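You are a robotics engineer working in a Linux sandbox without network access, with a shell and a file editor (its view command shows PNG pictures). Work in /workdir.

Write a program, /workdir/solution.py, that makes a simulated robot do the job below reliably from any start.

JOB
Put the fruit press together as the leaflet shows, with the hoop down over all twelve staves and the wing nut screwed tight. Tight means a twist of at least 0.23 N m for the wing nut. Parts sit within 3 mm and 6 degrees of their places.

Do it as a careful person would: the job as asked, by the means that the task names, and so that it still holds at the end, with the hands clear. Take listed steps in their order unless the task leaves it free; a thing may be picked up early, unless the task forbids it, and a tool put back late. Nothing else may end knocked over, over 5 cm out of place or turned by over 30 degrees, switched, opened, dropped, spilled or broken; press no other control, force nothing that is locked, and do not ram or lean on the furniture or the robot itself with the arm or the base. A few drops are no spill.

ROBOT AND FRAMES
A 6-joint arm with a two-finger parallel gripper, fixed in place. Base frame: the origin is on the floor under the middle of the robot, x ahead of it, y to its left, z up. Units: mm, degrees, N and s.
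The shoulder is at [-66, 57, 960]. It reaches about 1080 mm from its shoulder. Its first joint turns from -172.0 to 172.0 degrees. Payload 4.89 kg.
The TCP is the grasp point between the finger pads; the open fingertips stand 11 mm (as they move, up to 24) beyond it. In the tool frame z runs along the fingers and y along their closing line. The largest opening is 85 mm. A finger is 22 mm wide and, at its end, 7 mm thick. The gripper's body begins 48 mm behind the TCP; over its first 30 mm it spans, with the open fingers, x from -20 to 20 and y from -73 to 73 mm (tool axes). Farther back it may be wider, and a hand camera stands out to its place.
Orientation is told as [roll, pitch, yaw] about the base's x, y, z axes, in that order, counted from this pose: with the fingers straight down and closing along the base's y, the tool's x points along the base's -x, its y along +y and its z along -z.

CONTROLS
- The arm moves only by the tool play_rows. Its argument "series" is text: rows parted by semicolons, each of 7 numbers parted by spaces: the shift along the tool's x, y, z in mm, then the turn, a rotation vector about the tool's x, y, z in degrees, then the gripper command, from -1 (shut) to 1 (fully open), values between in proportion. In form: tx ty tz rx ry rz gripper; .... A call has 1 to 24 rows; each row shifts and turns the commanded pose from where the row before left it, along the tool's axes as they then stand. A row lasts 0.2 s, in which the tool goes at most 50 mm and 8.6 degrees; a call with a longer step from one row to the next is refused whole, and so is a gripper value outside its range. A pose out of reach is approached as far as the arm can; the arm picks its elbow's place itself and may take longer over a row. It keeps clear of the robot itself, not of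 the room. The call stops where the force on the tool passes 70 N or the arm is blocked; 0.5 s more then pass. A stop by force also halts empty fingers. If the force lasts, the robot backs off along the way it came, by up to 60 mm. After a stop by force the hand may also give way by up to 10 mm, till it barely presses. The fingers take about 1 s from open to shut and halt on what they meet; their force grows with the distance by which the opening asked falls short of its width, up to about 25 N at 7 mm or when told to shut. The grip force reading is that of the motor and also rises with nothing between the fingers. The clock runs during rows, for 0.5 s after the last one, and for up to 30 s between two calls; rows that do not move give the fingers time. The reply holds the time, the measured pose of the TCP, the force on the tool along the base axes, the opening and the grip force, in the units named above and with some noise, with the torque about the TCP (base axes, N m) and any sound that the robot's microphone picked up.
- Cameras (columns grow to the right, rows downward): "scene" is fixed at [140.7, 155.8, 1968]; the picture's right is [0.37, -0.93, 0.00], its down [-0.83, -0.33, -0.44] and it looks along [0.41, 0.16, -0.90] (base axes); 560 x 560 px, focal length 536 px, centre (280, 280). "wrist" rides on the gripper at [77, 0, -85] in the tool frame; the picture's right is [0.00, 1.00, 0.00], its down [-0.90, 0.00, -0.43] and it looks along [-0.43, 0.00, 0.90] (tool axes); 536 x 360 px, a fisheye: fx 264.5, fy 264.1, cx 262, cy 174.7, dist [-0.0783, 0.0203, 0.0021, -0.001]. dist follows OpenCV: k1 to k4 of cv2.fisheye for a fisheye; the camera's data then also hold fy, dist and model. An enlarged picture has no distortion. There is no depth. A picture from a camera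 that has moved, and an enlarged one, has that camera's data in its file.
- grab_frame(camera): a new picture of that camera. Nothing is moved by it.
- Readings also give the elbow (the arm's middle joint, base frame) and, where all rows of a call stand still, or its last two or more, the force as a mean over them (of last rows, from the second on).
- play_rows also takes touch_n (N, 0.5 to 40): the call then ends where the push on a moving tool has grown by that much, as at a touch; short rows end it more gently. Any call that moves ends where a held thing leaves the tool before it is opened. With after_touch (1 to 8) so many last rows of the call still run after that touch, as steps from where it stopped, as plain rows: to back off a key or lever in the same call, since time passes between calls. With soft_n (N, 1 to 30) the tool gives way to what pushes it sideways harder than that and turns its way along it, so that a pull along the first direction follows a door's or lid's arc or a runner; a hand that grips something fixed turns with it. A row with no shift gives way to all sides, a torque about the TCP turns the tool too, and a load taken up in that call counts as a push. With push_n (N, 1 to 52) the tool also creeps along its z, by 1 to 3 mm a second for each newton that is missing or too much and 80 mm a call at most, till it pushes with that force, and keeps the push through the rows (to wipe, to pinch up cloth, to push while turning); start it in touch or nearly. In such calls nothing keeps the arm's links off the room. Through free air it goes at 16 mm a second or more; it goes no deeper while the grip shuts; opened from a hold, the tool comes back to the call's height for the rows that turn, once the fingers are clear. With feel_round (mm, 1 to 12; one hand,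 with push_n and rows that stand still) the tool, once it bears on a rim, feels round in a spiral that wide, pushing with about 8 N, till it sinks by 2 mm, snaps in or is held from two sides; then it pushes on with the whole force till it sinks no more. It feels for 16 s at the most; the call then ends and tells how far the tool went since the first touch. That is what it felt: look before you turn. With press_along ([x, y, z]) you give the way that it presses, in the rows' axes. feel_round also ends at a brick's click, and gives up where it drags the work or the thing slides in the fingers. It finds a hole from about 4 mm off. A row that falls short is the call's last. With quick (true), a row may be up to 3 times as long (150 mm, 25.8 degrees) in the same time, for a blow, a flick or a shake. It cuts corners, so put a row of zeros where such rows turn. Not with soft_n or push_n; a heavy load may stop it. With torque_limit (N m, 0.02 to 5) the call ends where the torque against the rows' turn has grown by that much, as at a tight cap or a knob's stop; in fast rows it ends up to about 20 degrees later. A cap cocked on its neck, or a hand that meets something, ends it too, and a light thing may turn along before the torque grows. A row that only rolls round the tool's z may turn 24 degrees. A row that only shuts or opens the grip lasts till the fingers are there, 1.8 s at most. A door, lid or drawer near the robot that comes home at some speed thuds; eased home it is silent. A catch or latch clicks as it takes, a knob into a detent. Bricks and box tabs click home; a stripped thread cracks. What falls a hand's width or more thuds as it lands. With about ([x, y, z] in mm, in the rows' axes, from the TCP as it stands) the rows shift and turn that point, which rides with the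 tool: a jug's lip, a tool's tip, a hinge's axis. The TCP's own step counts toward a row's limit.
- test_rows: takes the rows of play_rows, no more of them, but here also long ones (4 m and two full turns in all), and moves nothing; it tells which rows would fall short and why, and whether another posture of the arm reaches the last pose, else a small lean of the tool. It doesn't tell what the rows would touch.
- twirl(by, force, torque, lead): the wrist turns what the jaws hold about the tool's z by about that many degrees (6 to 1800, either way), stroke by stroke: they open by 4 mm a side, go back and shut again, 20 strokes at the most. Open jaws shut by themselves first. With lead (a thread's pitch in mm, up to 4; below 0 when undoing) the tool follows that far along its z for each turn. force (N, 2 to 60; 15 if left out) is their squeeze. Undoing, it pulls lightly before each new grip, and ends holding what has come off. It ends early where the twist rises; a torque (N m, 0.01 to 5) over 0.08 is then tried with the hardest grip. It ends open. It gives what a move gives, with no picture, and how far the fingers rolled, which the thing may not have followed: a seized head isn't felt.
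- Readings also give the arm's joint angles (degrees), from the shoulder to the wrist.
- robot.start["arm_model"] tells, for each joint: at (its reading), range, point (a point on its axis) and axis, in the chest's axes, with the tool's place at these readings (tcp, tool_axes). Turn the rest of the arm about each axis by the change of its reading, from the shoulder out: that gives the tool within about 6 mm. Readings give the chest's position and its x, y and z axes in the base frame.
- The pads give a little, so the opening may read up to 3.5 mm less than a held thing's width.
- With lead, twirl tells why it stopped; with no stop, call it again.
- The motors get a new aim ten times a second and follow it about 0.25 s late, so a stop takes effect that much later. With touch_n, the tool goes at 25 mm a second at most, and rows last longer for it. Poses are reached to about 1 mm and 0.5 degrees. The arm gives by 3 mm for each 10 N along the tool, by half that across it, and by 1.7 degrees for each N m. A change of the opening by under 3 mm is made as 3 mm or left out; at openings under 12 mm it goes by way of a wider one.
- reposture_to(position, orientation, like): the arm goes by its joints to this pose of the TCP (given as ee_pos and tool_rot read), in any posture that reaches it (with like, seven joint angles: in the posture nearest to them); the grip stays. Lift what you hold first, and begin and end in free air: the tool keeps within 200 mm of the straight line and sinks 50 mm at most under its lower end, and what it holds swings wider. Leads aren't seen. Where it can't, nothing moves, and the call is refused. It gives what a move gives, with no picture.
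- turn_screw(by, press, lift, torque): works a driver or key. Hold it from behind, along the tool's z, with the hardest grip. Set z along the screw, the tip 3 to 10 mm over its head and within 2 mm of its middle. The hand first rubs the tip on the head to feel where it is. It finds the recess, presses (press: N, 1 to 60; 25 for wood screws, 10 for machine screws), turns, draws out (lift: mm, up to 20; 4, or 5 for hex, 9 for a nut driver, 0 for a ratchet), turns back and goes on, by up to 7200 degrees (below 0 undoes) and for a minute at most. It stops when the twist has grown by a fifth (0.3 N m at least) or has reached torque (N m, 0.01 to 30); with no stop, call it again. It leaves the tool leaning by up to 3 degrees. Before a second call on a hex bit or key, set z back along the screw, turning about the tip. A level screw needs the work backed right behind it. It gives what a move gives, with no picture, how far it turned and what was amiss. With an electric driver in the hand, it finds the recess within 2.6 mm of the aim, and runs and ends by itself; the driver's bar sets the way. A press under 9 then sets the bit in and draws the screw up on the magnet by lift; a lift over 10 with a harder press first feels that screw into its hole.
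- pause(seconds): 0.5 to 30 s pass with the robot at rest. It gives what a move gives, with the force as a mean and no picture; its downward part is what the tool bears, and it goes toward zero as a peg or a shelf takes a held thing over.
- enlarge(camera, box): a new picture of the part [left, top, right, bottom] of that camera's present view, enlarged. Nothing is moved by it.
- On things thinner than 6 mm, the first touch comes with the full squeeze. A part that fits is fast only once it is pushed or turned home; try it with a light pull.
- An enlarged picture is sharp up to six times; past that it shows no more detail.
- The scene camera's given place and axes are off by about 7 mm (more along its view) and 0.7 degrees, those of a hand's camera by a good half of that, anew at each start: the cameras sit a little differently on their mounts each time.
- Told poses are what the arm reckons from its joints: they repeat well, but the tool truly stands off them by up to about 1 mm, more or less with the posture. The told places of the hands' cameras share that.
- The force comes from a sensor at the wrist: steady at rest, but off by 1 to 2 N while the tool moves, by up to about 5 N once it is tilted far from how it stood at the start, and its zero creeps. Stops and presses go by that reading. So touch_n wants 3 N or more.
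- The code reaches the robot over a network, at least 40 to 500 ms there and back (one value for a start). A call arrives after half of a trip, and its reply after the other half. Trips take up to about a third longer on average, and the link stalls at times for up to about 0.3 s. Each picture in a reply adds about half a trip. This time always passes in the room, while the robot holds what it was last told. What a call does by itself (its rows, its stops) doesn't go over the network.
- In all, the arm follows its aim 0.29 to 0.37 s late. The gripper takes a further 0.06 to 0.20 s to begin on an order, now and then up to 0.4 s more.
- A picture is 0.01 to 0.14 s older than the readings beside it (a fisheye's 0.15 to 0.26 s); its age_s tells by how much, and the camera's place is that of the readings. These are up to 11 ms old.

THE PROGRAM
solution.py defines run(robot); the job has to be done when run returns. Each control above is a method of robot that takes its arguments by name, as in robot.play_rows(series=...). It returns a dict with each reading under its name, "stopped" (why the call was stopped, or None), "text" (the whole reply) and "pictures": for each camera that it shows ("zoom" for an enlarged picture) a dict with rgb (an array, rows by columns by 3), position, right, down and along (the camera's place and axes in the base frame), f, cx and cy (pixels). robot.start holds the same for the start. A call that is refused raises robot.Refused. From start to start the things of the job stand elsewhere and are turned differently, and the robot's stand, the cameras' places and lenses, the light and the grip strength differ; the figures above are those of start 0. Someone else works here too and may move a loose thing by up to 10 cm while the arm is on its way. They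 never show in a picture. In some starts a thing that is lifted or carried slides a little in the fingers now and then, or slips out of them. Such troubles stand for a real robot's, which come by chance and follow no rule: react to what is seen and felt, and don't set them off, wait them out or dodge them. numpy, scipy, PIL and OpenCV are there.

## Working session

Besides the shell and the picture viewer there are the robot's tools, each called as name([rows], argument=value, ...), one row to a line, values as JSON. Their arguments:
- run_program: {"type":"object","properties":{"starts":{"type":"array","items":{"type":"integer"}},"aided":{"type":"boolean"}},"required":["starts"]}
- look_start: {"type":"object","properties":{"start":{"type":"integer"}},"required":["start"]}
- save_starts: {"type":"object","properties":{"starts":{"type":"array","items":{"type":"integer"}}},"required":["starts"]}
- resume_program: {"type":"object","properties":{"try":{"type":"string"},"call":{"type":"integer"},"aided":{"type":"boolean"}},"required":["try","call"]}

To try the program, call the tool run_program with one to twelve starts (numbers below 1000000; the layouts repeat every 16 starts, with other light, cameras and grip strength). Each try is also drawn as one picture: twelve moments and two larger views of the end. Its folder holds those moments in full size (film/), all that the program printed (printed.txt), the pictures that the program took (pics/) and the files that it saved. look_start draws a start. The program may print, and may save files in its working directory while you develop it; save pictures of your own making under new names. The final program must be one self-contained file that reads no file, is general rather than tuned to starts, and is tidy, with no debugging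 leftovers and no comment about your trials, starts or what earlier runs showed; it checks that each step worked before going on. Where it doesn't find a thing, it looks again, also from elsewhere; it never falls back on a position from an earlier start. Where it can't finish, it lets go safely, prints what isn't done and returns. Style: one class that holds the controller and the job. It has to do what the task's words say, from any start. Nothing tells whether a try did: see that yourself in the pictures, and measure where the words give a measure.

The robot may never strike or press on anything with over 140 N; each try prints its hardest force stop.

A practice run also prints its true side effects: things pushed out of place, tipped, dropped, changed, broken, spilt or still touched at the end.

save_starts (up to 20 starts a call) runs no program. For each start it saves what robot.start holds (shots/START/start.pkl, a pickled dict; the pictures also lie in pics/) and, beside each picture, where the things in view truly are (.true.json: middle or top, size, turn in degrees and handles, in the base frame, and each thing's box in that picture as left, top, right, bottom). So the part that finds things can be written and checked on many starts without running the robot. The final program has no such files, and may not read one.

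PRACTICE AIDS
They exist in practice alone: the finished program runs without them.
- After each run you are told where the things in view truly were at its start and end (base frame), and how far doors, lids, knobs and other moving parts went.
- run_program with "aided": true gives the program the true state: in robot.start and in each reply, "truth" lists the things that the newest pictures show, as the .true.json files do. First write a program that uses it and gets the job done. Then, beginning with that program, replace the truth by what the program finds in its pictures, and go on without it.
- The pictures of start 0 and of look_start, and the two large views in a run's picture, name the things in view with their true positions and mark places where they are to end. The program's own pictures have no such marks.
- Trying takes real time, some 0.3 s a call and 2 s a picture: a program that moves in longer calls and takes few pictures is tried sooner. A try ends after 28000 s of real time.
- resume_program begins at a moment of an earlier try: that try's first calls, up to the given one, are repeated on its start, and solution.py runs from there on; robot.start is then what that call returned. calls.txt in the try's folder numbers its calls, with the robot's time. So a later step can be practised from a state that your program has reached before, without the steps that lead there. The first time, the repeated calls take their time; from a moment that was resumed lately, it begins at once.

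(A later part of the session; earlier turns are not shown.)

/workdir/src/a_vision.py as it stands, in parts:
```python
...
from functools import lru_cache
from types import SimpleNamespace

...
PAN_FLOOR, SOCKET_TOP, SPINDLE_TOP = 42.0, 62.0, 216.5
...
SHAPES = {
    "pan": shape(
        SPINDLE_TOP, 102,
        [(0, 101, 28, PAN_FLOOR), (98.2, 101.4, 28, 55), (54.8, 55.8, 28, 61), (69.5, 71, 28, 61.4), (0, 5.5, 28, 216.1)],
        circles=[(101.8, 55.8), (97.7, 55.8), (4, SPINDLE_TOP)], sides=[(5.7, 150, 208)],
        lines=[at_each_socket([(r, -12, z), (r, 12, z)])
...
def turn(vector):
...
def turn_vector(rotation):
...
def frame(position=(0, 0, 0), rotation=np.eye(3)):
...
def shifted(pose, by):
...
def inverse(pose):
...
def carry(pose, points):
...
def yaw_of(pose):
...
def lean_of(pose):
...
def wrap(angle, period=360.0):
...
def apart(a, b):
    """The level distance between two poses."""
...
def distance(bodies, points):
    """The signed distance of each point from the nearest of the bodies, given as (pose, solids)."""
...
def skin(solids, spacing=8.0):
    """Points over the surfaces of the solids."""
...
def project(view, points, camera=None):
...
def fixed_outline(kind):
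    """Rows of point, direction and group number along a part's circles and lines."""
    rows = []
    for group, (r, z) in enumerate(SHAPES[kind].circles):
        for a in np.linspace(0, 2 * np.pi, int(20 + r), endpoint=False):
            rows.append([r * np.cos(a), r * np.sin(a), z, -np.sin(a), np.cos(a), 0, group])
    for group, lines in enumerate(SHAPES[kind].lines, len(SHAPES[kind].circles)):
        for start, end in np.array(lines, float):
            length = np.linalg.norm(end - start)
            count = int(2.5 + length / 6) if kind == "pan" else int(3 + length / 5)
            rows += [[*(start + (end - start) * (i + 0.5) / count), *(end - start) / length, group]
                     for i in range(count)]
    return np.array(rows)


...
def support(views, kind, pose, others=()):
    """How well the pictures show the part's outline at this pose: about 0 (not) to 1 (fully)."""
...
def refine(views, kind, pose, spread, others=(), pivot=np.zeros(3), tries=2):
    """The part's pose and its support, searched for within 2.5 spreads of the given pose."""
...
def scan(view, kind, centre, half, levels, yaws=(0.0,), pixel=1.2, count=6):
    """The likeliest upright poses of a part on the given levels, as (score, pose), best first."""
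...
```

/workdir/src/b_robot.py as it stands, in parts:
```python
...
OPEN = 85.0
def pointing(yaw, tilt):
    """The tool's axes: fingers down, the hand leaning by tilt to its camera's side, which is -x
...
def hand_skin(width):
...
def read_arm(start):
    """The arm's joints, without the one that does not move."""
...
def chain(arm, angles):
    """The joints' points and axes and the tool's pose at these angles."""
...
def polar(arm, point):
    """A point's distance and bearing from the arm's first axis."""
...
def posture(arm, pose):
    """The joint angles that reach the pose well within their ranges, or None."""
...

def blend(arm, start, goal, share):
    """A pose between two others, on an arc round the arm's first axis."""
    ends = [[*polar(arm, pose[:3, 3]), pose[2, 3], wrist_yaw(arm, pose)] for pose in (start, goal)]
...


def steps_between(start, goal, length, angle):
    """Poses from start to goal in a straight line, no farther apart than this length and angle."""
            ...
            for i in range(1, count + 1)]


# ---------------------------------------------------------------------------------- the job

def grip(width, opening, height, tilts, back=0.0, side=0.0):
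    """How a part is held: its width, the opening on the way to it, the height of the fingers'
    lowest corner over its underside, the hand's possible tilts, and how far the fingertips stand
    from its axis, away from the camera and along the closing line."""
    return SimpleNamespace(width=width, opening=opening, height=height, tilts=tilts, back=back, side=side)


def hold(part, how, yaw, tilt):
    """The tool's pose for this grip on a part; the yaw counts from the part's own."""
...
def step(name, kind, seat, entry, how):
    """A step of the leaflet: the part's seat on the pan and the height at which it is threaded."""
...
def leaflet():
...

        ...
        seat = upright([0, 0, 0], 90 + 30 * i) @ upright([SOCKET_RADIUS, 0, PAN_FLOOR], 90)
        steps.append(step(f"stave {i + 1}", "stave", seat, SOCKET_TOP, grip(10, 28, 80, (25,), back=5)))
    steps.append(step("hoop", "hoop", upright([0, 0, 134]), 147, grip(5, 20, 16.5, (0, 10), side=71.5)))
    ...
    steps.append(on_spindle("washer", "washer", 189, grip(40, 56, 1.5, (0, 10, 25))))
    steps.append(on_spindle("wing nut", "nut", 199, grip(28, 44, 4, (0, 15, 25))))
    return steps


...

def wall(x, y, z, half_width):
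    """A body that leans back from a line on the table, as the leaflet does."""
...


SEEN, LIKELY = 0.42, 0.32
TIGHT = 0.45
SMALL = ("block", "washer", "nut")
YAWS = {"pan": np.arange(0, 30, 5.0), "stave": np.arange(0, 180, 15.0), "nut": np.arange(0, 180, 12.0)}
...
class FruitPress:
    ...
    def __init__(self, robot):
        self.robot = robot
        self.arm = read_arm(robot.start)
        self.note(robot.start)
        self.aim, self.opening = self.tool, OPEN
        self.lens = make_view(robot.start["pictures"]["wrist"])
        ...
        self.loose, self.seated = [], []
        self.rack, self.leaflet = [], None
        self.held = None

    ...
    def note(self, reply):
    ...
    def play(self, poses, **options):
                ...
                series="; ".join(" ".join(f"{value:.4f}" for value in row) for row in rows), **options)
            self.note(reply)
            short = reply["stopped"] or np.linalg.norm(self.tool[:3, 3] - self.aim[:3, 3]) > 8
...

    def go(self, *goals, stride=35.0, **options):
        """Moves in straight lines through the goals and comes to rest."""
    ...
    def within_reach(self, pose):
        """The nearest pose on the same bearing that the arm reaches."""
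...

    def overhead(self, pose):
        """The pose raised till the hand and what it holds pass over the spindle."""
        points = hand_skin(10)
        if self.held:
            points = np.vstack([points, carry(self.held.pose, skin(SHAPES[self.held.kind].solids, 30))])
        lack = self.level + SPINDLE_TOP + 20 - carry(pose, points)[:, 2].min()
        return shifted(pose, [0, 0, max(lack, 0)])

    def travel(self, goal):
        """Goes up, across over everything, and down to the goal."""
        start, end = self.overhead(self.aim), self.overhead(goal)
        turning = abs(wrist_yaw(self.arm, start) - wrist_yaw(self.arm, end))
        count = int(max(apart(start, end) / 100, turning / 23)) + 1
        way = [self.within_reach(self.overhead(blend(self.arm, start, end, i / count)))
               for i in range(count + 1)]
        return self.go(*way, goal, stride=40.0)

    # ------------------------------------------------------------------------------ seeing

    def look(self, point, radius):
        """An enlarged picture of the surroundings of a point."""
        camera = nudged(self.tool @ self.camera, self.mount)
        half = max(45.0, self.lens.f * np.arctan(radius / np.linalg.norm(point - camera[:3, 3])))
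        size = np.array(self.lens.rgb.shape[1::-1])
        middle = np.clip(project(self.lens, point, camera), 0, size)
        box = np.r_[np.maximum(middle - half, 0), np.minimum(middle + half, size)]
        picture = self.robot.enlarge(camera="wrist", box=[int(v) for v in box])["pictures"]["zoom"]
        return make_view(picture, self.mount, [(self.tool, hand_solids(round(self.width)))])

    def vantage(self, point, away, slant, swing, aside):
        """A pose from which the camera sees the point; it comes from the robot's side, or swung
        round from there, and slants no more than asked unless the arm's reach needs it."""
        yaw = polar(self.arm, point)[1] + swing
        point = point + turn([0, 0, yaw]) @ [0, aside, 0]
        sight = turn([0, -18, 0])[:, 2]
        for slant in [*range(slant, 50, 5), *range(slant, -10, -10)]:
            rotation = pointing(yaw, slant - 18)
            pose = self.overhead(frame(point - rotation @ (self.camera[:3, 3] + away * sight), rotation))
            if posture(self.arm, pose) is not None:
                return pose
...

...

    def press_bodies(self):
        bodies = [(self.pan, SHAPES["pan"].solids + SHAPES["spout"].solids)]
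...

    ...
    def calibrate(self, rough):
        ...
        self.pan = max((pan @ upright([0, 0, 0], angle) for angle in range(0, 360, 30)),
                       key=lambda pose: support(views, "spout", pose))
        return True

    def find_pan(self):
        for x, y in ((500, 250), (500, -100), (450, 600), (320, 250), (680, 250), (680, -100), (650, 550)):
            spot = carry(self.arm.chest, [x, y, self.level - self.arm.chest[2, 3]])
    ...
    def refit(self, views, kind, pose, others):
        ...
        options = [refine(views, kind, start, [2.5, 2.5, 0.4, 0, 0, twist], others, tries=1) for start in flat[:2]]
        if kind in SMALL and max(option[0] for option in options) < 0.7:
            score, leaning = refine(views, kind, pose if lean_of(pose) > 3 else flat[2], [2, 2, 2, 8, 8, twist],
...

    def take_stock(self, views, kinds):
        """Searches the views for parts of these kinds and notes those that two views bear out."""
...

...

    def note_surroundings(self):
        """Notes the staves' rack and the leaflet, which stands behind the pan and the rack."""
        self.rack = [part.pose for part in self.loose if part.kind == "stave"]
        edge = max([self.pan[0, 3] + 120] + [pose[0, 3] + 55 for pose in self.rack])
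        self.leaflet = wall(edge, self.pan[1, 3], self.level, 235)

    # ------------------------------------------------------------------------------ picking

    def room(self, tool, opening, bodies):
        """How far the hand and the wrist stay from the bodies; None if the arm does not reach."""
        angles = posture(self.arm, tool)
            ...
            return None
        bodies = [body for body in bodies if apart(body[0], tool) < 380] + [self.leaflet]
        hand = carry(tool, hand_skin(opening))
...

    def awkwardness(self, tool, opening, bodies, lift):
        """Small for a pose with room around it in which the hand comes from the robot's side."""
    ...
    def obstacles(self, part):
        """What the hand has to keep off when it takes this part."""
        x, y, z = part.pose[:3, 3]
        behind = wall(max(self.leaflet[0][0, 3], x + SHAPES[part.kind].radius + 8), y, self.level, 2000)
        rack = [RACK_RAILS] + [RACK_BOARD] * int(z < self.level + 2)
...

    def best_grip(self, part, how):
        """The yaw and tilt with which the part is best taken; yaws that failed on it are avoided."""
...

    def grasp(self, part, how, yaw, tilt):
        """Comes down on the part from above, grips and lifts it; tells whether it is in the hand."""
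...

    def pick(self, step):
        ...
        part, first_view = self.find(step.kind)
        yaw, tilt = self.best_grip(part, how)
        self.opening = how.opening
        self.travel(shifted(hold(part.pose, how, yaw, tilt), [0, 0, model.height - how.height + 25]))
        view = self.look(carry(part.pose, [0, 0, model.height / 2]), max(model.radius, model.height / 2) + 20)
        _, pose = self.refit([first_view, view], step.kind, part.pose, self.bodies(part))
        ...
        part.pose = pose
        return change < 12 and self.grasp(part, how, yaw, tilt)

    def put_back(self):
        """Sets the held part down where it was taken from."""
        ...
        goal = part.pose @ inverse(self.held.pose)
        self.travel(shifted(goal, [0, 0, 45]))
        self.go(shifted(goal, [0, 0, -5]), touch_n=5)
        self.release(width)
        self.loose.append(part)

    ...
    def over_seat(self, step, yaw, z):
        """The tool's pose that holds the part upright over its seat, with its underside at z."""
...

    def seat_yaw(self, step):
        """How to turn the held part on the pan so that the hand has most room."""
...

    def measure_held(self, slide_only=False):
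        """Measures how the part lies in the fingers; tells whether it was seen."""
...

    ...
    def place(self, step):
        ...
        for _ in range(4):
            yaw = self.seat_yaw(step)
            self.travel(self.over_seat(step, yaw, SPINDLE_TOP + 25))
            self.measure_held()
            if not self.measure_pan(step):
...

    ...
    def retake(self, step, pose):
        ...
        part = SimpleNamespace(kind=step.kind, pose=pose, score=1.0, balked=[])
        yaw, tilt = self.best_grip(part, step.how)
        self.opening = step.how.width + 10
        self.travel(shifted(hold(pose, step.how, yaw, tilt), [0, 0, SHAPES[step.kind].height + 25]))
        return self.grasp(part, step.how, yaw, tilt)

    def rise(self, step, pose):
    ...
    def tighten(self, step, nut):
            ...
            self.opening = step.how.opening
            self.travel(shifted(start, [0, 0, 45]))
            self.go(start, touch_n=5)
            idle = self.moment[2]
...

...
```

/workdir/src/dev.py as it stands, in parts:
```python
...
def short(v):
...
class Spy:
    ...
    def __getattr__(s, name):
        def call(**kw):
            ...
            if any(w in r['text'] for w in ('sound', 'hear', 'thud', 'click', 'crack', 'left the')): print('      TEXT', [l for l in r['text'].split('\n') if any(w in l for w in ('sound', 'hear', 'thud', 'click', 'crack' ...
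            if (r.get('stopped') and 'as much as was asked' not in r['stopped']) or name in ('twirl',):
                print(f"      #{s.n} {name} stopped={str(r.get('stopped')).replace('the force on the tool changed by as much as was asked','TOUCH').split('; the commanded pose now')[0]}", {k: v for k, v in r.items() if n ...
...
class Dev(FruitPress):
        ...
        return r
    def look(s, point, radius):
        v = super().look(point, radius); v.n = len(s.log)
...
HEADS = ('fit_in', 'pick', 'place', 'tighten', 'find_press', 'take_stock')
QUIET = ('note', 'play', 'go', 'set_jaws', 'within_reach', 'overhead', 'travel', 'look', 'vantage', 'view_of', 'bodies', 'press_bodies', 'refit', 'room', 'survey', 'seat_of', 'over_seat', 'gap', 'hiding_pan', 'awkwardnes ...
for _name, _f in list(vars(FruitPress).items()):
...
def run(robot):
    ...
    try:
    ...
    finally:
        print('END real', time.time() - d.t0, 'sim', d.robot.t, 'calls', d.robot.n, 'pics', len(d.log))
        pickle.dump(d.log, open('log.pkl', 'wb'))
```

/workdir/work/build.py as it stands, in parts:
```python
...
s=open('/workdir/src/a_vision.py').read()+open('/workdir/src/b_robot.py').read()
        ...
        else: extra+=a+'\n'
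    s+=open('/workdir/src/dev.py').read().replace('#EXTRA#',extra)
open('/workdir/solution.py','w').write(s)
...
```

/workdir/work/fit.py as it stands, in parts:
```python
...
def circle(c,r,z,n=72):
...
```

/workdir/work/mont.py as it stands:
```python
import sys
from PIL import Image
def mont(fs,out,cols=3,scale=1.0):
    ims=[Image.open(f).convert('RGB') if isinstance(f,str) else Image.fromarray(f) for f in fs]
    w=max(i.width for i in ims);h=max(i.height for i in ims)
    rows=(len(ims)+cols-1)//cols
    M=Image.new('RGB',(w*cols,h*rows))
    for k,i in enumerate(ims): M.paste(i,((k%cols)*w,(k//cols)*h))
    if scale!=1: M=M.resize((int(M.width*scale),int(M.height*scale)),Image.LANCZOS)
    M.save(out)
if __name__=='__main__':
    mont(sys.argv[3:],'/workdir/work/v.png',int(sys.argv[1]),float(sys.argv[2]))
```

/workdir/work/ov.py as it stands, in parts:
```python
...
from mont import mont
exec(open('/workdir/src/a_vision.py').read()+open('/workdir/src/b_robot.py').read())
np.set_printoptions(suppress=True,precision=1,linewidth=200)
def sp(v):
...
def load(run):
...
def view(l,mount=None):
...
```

```bash
cd /workdir && cat runs/019_start15/printed.txt | cut -c1-420
```

```text
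{'stopped': None, 'text': "would fall short: row 1 (row 1: the arm would meet the robot's body; short by 43.0 mm and 4.0 degrees; no clear posture reaches the last pose from here; it does with the tool turned by [-3.0, 15.0, 0.0] degrees about the base axes)", 'would fall short': "row 1 (row 1: the arm would meet the robot's body; short by 43.0 mm and 4.0 degrees; no clear posture reaches the last pose from here; it 
1162 -13 -45 
1162 -13 0 
1162 -13 45 
1162 -13 150 r250 None would fall short: row 2 (row 2: joint 6 at its end (1 is at the shoulder); short by 29.0 mm and 0.0 degrees; another posture of the arm reaches the last pose)
1162 0 -45 
1162 0 0 
1162 0 45 
1162 0 150 r250 None would fall short: row 2 (row 2: joint 6 at its end (1 is at the shoulder); short by 35.0 mm and 0.0 degrees; another posture of the arm reaches the last pose)
1162 25 -45 
1162 25 0 r200 None would fall short: row 2 (row 2: the arm can't take that pose from this posture; short by 39.0 mm and 0.0 degrees; no clear posture reaches the last pose from here; it does with the tool turned by [-14.0, 4.0, -4.0] degrees about the base axes)
1162 25 45 
1162 25 150 r300 None would fall short: row 2 (row 2: joint 6 at its end (1 is at the shoulder); short by 13.0 mm and 1.0 degrees; another posture of the arm reaches the last pose)
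1162 40 -45 r350 [ 24.1 -35.7 127.5 124.9 113.9  31.9] would fall short: row 2 (row 2: the arm would meet the robot's body; short by 79.0 mm and 0.0 degrees; another posture of the arm reaches the last pose)
1162 40 0 r250 None would fall short: row 2 (row 2: the arm can't take that pose from this posture; short by 42.0 mm and 0.0 degrees; no clear posture reaches the last pose from here; it does with the tool turned by [-12.0, 5.0, -7.0] degrees about the base axes)
1162 40 45 
1162 40 150 r300 None would fall short: row 2 (row 2: joint 6 at its end (1 is at the shoulder); short by 24.0 mm and 1.0 degrees; another posture of the arm reaches the last pose)
940 -13 -45 
940 -13 0 
940 -13 45 
940 -13 150 r250 None would fall short: row 2 (row 2: joint 6 at its end (1 is at the shoulder); short by 29.0 mm and 0.0 degrees; another posture of the arm reaches the last pose)
940 0 -45 
940 0 0 
940 0 45 r200 [-12.1 -53.6 148.   94.4  90.  -87.1] would fall short: row 2 (row 2: the arm would meet the robot's body; short by 11.0 mm and 0.0 degrees; no clear posture reaches the last pose from here; it does with the tool turned by [-13.0, -7.0, 0.0] degrees about the base axes)
940 0 150 r250 None would fall short: row 2 (row 2: joint 6 at its end (1 is at the shoulder); short by 35.0 mm and 0.0 degrees; another posture of the arm reaches the last pose)
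940 25 -45 r200 None would fall short: row 2 (row 2: the arm would meet the robot's body; short by 31.0 mm and 0.0 degrees; no clear posture reaches the last pose from here; it does with the tool turned by [-13.0, 4.0, -6.0] degrees about the base axes)
940 25 0 r250 None would fall short: row 2 (row 2: the arm would meet the robot's body; short by 29.0 mm and 0.0 degrees; no clear posture reaches the last pose from here; it does with the tool turned by [-14.0, 4.0, -4.0] degrees about the base axes)
940 25 45 r250 [ -36.5  -56.1  149.1   83.4   66.8 -113.5] would fall short: row 2 (row 2: the arm would meet the robot's body; short by 23.0 mm and 0.0 degrees; no clear posture reaches the last pose from here; it does with the tool turned by [-14.0, 4.0, 0.0] degrees about the base axes)
940 25 150 r300 None would fall short: row 2 (row 2: joint 6 at its end (1 is at the shoulder); short by 13.0 mm and 1.0 degrees; no clear posture reaches the last pose from here; it does with the tool turned by [14.0, 0.0, -6.0] degrees about the base axes)
940 40 -45 r300 None would fall short: row 2 (row 2: the arm would meet the robot's body; short by 13.0 mm and 0.0 degrees; no clear posture reaches the last pose from here; it does with the tool turned by [-11.0, 3.0, -10.0] degrees about the base axes)
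940 40 0 r350 None would fall short: row 2 (row 2: the arm would meet the robot's body; short by 46.0 mm and 0.0 degrees; no clear posture reaches the last pose from here; it does with the tool turned by [-12.0, 5.0, -7.0] degrees about the base axes)
940 40 45 r250 [ -57.   -58.4  149.6   61.9   61.4 -139.6] would fall short: row 2 (row 2: the arm would meet the robot's body; short by 47.0 mm and 0.0 degrees; no clear posture reaches the last pose from here; it does with the tool turned by [-29.0, 8.0, 0.0] degrees about the base axes)
940 40 150 r300 None would fall short: row 2 (row 2: joint 6 at its end (1 is at the shoulder); short by 24.0 mm and 1.0 degrees; no clear posture reaches the last pose from here; it does with the tool turned by [11.0, 0.0, -10.0] degrees about the base axes)
#139 t17 play n8 ok=False <290.2,287.8,1171.1 y12.5 l9.2> err[41.6  2.9  9.1][ 0.4 -2.8  2.5] F[0.5 0.2 0.4] M[-0.02 0.10 0.00] w85.1
<290.2,287.8,1171.1 y12.5 l9.2> time: 17.1
ee_pos: [290.2, 287.8, 1171.1]
tool_rot: [-0.1, -9.2, 12.5]
force: [0.5, 0.2, 0.4]
moment: [-0.02, 0.1, 0.0]
gripper_width: 85.1
gripper_force: 0.0
joint angles: [32.3, -24.4, 0.0, 107.4, 91.6, 93.2, 19.5]
elbow: [-91.9, -87.9, 1347.1]
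out of reach, approached as far as the arm can: row 5 (row 5: the arm would meet the robot's body; short by 13.0 mm and 1.0 degrees)
joints allow a turn about the tool's z of: [150.0, -190.0]
chest position: [-0.1, 0.1, 959.9]
chest axes: [[1.0, 0.0, 0.0], [0.0, 1.0, 0.0], [0.0, 0.0, 1.0]]
END real 19.743584394454956 sim 17.1 calls 139 pics 0
```

```bash
cd /workdir/work && cat > t16.py <<'E'
from ov import *
ims=[]
for run,(rx,ry) in (('018_start9',(638.5,550)),('018_start15',(540,446))):
    L=load(run)
    for i in range(len(L)):
        if i not in (0,1,5,9,10,15) : continue
        v=view(L[i],L[-1]['mount']); im=v.rgb.copy()
        lean=float(sys.argv[1]); x0=rx+float(sys.argv[2]); yl=ry-float(sys.argv[3]); W=float(sys.argv[4]); H=300
        up=np.array([np.sin(np.radians(lean)),0,np.cos(np.radians(lean))])
        a=np.array([x0,yl,899.]); b=a-[0,W,0]
        for p,q in ((a,b),(a,a+up*H),(b,b+up*H),(a+up*H,b+up*H)):
            P=np.linspace(p,q,31)
            P=P[carry(inverse(v.pose),P)[:,2]>30]
            for x,y in project(v,P): cv2.circle(im,(int(x),int(y)),2,(0,0,255),-1)
        ims.append(im)
mont(ims,'/workdir/work/v.png',4,.9)
E
python t16.py 20 62 35 400
```

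```text
(no output)
```

View /workdir/work/v.png

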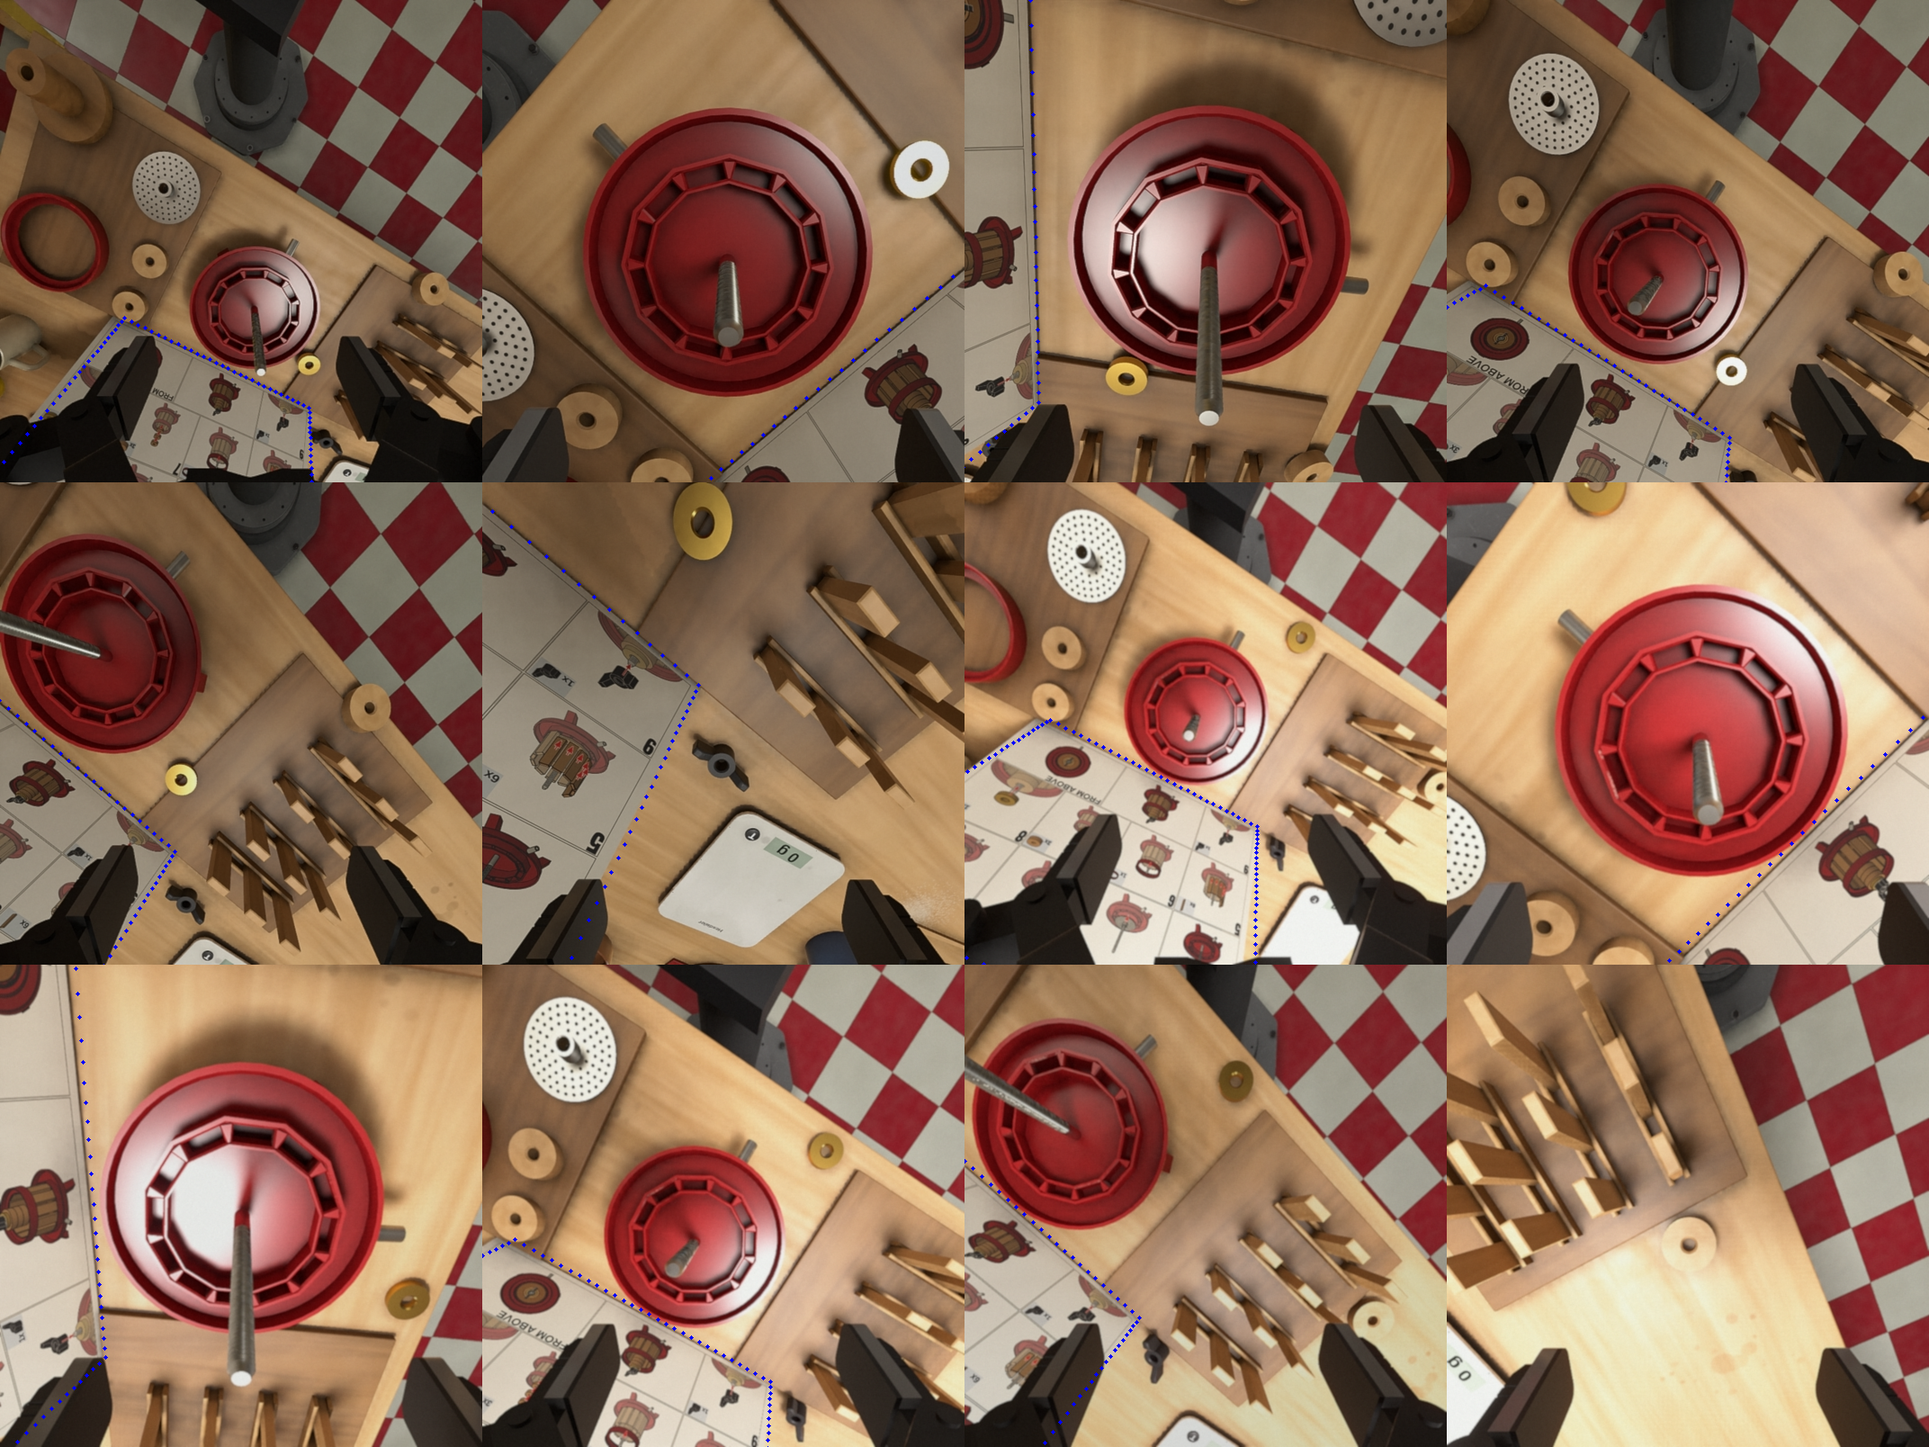

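```bash
cd /workdir && cat > work/ed.py <<'E'
class Ed:
    def __init__(s,p='/workdir/src/b_robot.py'): s.p=p; s.s=open(p).read()
    def sub(s,old,new,all=False):
        assert s.s.count(old)==1 or (all and s.s.count(old)>0),(s.s.count(old),old)
        s.s=s.s.replace(old,new)
    def between(s,a,b,new):
        i=s.s.index(a); j=s.s.index(b,i+1) if b else len(s.s)
        s.s=s.s[:i]+new+s.s[j:]
    def save(s): open(s.p,'w').write(s.s)
E
cd work && python - <<'E'
from ed import Ed
e=Ed()
e.between('def blend(','def steps_between','''def keep_shoulder_off(arm, edge):
    """Limits the first joint, so that the shoulder's housing stays short of the table's edge at x."""
    reach = (edge - 15 - carry(arm.chest, arm.points[0])[0]) / 190
    arm.limits[0, 0] = -np.degrees(np.arcsin(np.clip(reach, 0.58, 1)))


''')
e.sub('''# ---------------------------------------------------------------------------------- the job
''','''def series(start, poses, opening):
    """The rows that lead from start through the poses."""
    changes = [inverse(before) @ after for before, after in zip([start, *poses], poses)]
    rows = [[*change[:3, 3], *turn_vector(change[:3, :3]), 2 * opening / OPEN - 1] for change in changes]
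    return "; ".join(" ".join(f"{value:.4f}" for value in row) for row in rows)


# ---------------------------------------------------------------------------------- the job
''')
e.sub('''def grip(width, opening, height, tilts, back=0.0, side=0.0):
    """How a part is held: its width, the opening on the way to it, the height of the fingers'
    lowest corner over its underside, the hand's possible tilts, and how far the fingertips stand
    from its axis, away from the camera and along the closing line."""
    return SimpleNamespace(width=width, opening=opening, height=height, tilts=tilts, back=back, side=side)''','''def grip(width, opening, height, tilts, yaws=range(0, 360, 15), back=0.0, side=0.0):
    """How a part is held: its width, the opening on the way to it, the height of the fingers'
    lowest corner over its underside, the hand's possible tilts and yaws, and how far the
    fingertips stand from its axis, away from the camera and along the closing line."""
    return SimpleNamespace(width=width, opening=opening, height=height, tilts=tilts, yaws=yaws,
                           back=back, side=side)''')
e.sub('grip(10, 28, 80, (25,), back=5)','grip(10, 28, 80, (25,), (0, 180), back=5)')
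e.sub('grip(28, 44, 4, (0, 15, 25))','grip(28, 44, 4, (0, 8, 15, 25), (0, 28, 152, 180, 208, 332))')
e.between('def wall(','SEEN, LIKELY','''def wall(x, y, z, half_width, height=600):
    """A body that leans back from a line on the table, as the leaflet does."""
    return frame([x, y, z], turn([0, 20, 0])), [(0, 200, -half_width, half_width, -100, height)]


''')
e.sub('''        self.rack, self.leaflet = [], None
''','''        self.rack, self.leaflet = [], []
''')
e.sub('''        self.arm = read_arm(robot.start)
''','''        self.arm = read_arm(robot.start)
        keep_shoulder_off(self.arm, 0)
''')
e.between('''            rows = []
            for pose in poses[first''','''            self.note(reply)''','''            batch = poses[first:first + 24]
            reply = self.robot.play_rows(series=series(self.aim, batch, self.opening), **options)
            self.aim = batch[-1]
''')
e.between('    def overhead(','    # ------------------------------------------------------------------------------ seeing','''    def overhead(self, pose):
        """The pose raised till the hand and what it holds pass over the spindle and the leaflet."""
        points = hand_skin(10 if self.held else self.opening)
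        if self.held:
            points = np.vstack([points, carry(self.held.pose, skin(SHAPES[self.held.kind].solids, 30))])
        lowest = carry(pose, np.vstack([points, hand_skin(10)]))[:, 2].min()
        pose = shifted(pose, [0, 0, max(self.level + SPINDLE_TOP + 20 - lowest, 0)])
        while distance(self.leaflet, carry(pose, points)).min() < 12:
            pose = shifted(pose, [0, 0, 15])
        return pose

    def route(self, goal, *onward):
        """A way up, across over everything and down to the goal, from which the arm gets on to
        the onward poses as well; None if there is none."""
        rise, fall = (self.within_reach(self.overhead(pose)) for pose in (self.aim, goal))
        first, last = posture(self.arm, rise), posture(self.arm, fall)
        if last is None:
            return None
        first = self.angles if first is None else first
        count = int(max(apart(rise, fall) / 100, np.abs(last - first).max() / 23)) + 1
        for bulge in (0, 12, 25) if count > 1 else (0,):
            across = [first + share * (last - first) + bulge * np.sin(np.pi * share) * np.array([0, 1, -1, 0, 0, 0])
                      for share in np.arange(1, count) / count]
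            way = [rise, *(self.within_reach(self.overhead(chain(self.arm, angles)[2])) for angles in across),
                   fall, goal]
            if "would fall short" not in self.robot.test_rows(series=series(self.aim, [*way, *onward], OPEN)):
                return way
        return None

    def travel(self, plans):
        """Takes the first plan that the arm can follow. A plan is a goal and poses that have to be
        within reach from there. Returns the plan's number once at its goal, else None."""
        for number, plan in enumerate(islice(plans, 12)):
            way = self.route(*plan)
            if way:
                return number if self.go(*way, stride=40.0) else None
        return None

''')
e.between('    def vantage(','    def press_bodies','''    def vantages(self, point, away, slant, swing, aside):
        """Poses from which the camera sees the point, best first. It comes from the robot's side,
        swung round from there and slanting as asked, as far as the arm's reach allows."""
        bearing, sight = polar(self.arm, point)[1] + swing, turn([0, -18, 0])[:, 2]
        point = point + turn([0, 0, bearing]) @ [0, aside, 0]
        options = product(range(-10, 50, 5), range(-90, 91, 30))
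        for other, veer in sorted(options, key=lambda option: abs(option[0] - slant) + 0.7 * abs(option[1])):
            rotation = pointing(bearing + veer, other - 18)
            pose = self.overhead(frame(point - rotation @ (self.camera[:3, 3] + away * sight), rotation))
            if posture(self.arm, pose) is not None:
                yield [pose]

    def view_of(self, point, radius, away, slant=10, swing=0, aside=0):
        self.travel(self.vantages(point, away, slant, swing, aside))
        view = self.look(point, radius)
        view.spot, view.half = point, radius
        return view

''')
e.sub('''                       key=lambda pose: support(views, "spout", pose))
        return True
''','''                       key=lambda pose: support(views, "spout", pose))
        self.leaflet = [wall(pan[0, 3] + 120, pan[1, 3], self.level, 235, 310)]
        keep_shoulder_off(self.arm, pan[0, 3] - 235)
        return True
''')
e.between('''        if kind in SMALL and max(''','''    def take_stock''','''        score, found = max(options, key=lambda option: option[0])
        leans = lean_of(pose) > 3
        if kind in SMALL and (leans or score < 0.7):
            rival, leaning = refine(views, kind, pose if leans else flat[2], [2, 2, 2, 8, 8, twist],
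                                    others, np.array([0, 0, SHAPES[kind].height]))
            if lean_of(leaning) > 5 and rival > score + (0.06 if len(views) > 1 or not leans else -0.2):
                return rival, leaning
        return score, found

''')
e.between('    def note_surroundings','    # ------------------------------------------------------------------------------ picking','''    def note_surroundings(self):
        """Notes the staves' rack, the leaflet behind it and the pan, and the table's edge before it."""
        staves = [part.pose for part in self.loose if part.kind == "stave"]
        self.rack = [pose for pose in staves if sum(apart(pose, other) < 66 for other in staves) > 2]
        if len(self.rack) > 8:
            x, y = (np.sort([pose[axis, 3] for pose in self.rack]) for axis in (0, 1))
            self.leaflet = [wall(x[-2] + 60, y[1] - 238, self.level, 202, 310)]
            keep_shoulder_off(self.arm, x[1] - 112)

''')
e.sub('''< 380] + [self.leaflet]''','''< 380] + self.leaflet''')
e.sub('self.leaflet[0][0, 3]','self.leaflet[0][0][0, 3]')
e.between('    def best_grip(','    def grasp(','''    def approach(self, part, how):
        """Goes over the part, set for the best grip that the arm can take; yaws that have failed
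        on the part are avoided. Returns that grip's yaw and tilt, or None."""
        bodies = self.obstacles(part)
        options = sorted(
            (self.awkwardness(hold(part.pose, how, yaw, tilt), how.opening, bodies, 45)
             + 100 * sum(abs(wrap(yaw_of(part.pose) + yaw - failed, 180)) < 25 for failed in part.balked), yaw, tilt)
            for yaw in how.yaws for tilt in how.tilts)
        goals = [hold(part.pose, how, yaw, tilt) for cost, yaw, tilt in options if cost < np.inf]
        self.opening = how.opening
        chosen = self.travel([shifted(goal, [0, 0, SHAPES[part.kind].height - how.height + 25]), goal]
                             for goal in goals)
        return None if chosen is None else options[chosen][1:]

''')
e.sub('''        yaw, tilt = self.best_grip(part, how)
        self.opening = how.opening
        self.travel(shifted(hold(part.pose, how, yaw, tilt), [0, 0, model.height - how.height + 25]))
''','''        angles = self.approach(part, how)
        if angles is None:
            return False
''')
e.sub('self.grasp(part, how, yaw, tilt)\n\n    def put_back','self.grasp(part, how, *angles)\n\n    def put_back')
e.sub('''        self.travel(shifted(goal, [0, 0, 45]))
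        self.go(shifted(goal, [0, 0, -5]), touch_n=5)
''','''        self.travel([[shifted(goal, [0, 0, 45])]])
        self.go(shifted(self.aim, [0, 0, self.level - 5 - (self.aim @ self.held.pose)[2, 3]]), touch_n=5)
''')
e.between('    def seat_yaw(','    def measure_held','''    def bring(self, step):
        """Takes the held part over its seat, turned so that the hand has most room. Returns the
        part's yaw on the pan, or None."""
        bodies, seat = self.bodies()[len(self.seated) + 1:], step.seat[2, 3]
        yaws = yaw_of(step.seat) + np.array([0, 180]) if step.kind == "stave" else np.arange(0, 360, 15)
        yaws = sorted(yaws, key=lambda yaw: self.awkwardness(
            self.over_seat(step, yaw, seat), step.how.opening, bodies, step.entry - seat + 20))
        chosen = self.travel([self.over_seat(step, yaw, z) for z in (SPINDLE_TOP + 25, seat - 15)] for yaw in yaws)
        return None if chosen is None else yaws[chosen]

''')
e.sub('''            yaw = self.seat_yaw(step)
            self.travel(self.over_seat(step, yaw, SPINDLE_TOP + 25))
''','''            yaw = self.bring(step)
            if yaw is None:
                continue
''')
e.sub('''        yaw, tilt = self.best_grip(part, step.how)
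        self.opening = step.how.width + 10
        self.travel(shifted(hold(pose, step.how, yaw, tilt), [0, 0, SHAPES[step.kind].height + 25]))
        return self.grasp(part, step.how, yaw, tilt)
''','''        angles = self.approach(part, step.how)
        return angles is not None and self.grasp(part, step.how, *angles)
''')
e.sub('''            self.travel(shifted(start, [0, 0, 45]))
''','''            if self.travel([[shifted(start, [0, 0, 45])]]) is None:
                continue
''')
e.save()
a=Ed('/workdir/src/a_vision.py'); a.sub('from types import','from itertools import islice, product\nfrom types import'); a.save()
d=Ed('/workdir/src/dev.py'); d.sub("'vantage',","'vantages', 'route',")
d.sub("            if (r.get('stopped')","            if name == 'test_rows' and 'would fall short' in r: print('      SHORT', r['text'][:110])\n            if name == 'play_rows' and any(w in r['text'] for w in ('out of reach', 'leant')): print('      REACH', [l[:150] for l in r['text'].split('\\n') if 'reach' in l or 'leant' in l])\n            if (r.get('stopped')")
d.sub("""    def look(s, point""","""    def travel(s, plans):
        r = super().travel(plans)
        if r != 0: print('  ' * s.depth + f'#{s.robot.n} travel = {r}')
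        s.j1 = min(getattr(s, 'j1', 99), s.angles[0])
        return r
    def approach(s, part, how):
        r = super().approach(part, how)
        if r: print('  ' * s.depth + f'#{s.robot.n} approach {short(part)} {r} room {s.room(hold(part.pose, how, *r), how.opening, s.obstacles(part)):.1f} {short(s.tool)} q{s.angles}')
        return r
    def look(s, point""")
d.sub("'obstacles',","'obstacles', 'approach',")
d.sub("'pics', len(d.log))","'pics', len(d.log), 'min j1', getattr(d, 'j1', None))")
d.save()
E
cd .. && python work/build.py dev && cd work && cat > t17.py <<'E'
from ov import *
L=load('018_start15'); V=[view(l) for l in L[6:13]]; level=L[6]['pan'][2,3]
for v,l in zip(V,L[6:]):
    G=scan(v,'nut',l['point'],240,level+np.array([0,10]),YAWS['nut'],count=40)
    print([(k,round(s,2),sp(p)) for k,(s,p) in enumerate(G) if np.hypot(p[0,3]-612,p[1,3]-470)<30][:2])
E
python t17.py
```

```text
[]
[]
[]
[(1, 0.37, '<619.7,464.6,899.5 y36.0 l0.0>'), (5, 0.36, '<617.3,456.2,909.5 y48.0 l0.0>')]
[(26, 0.34, '<622.1,461.2,899.5 y48.0 l0.0>')]
[(18, 0.34, '<623.3,460.2,899.5 y48.0 l0.0>'), (31, 0.32, '<616.1,461.4,909.5 y48.0 l0.0>')]
[]
```

```bash
cd /workdir && ls && wc -l src/*.py solution.py
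```

```text
pics
runs
shots
solution.py
src
start0
work
   417 src/a_vision.py
   792 src/b_robot.py
   117 src/dev.py
  1326 solution.py
  2652 total
```

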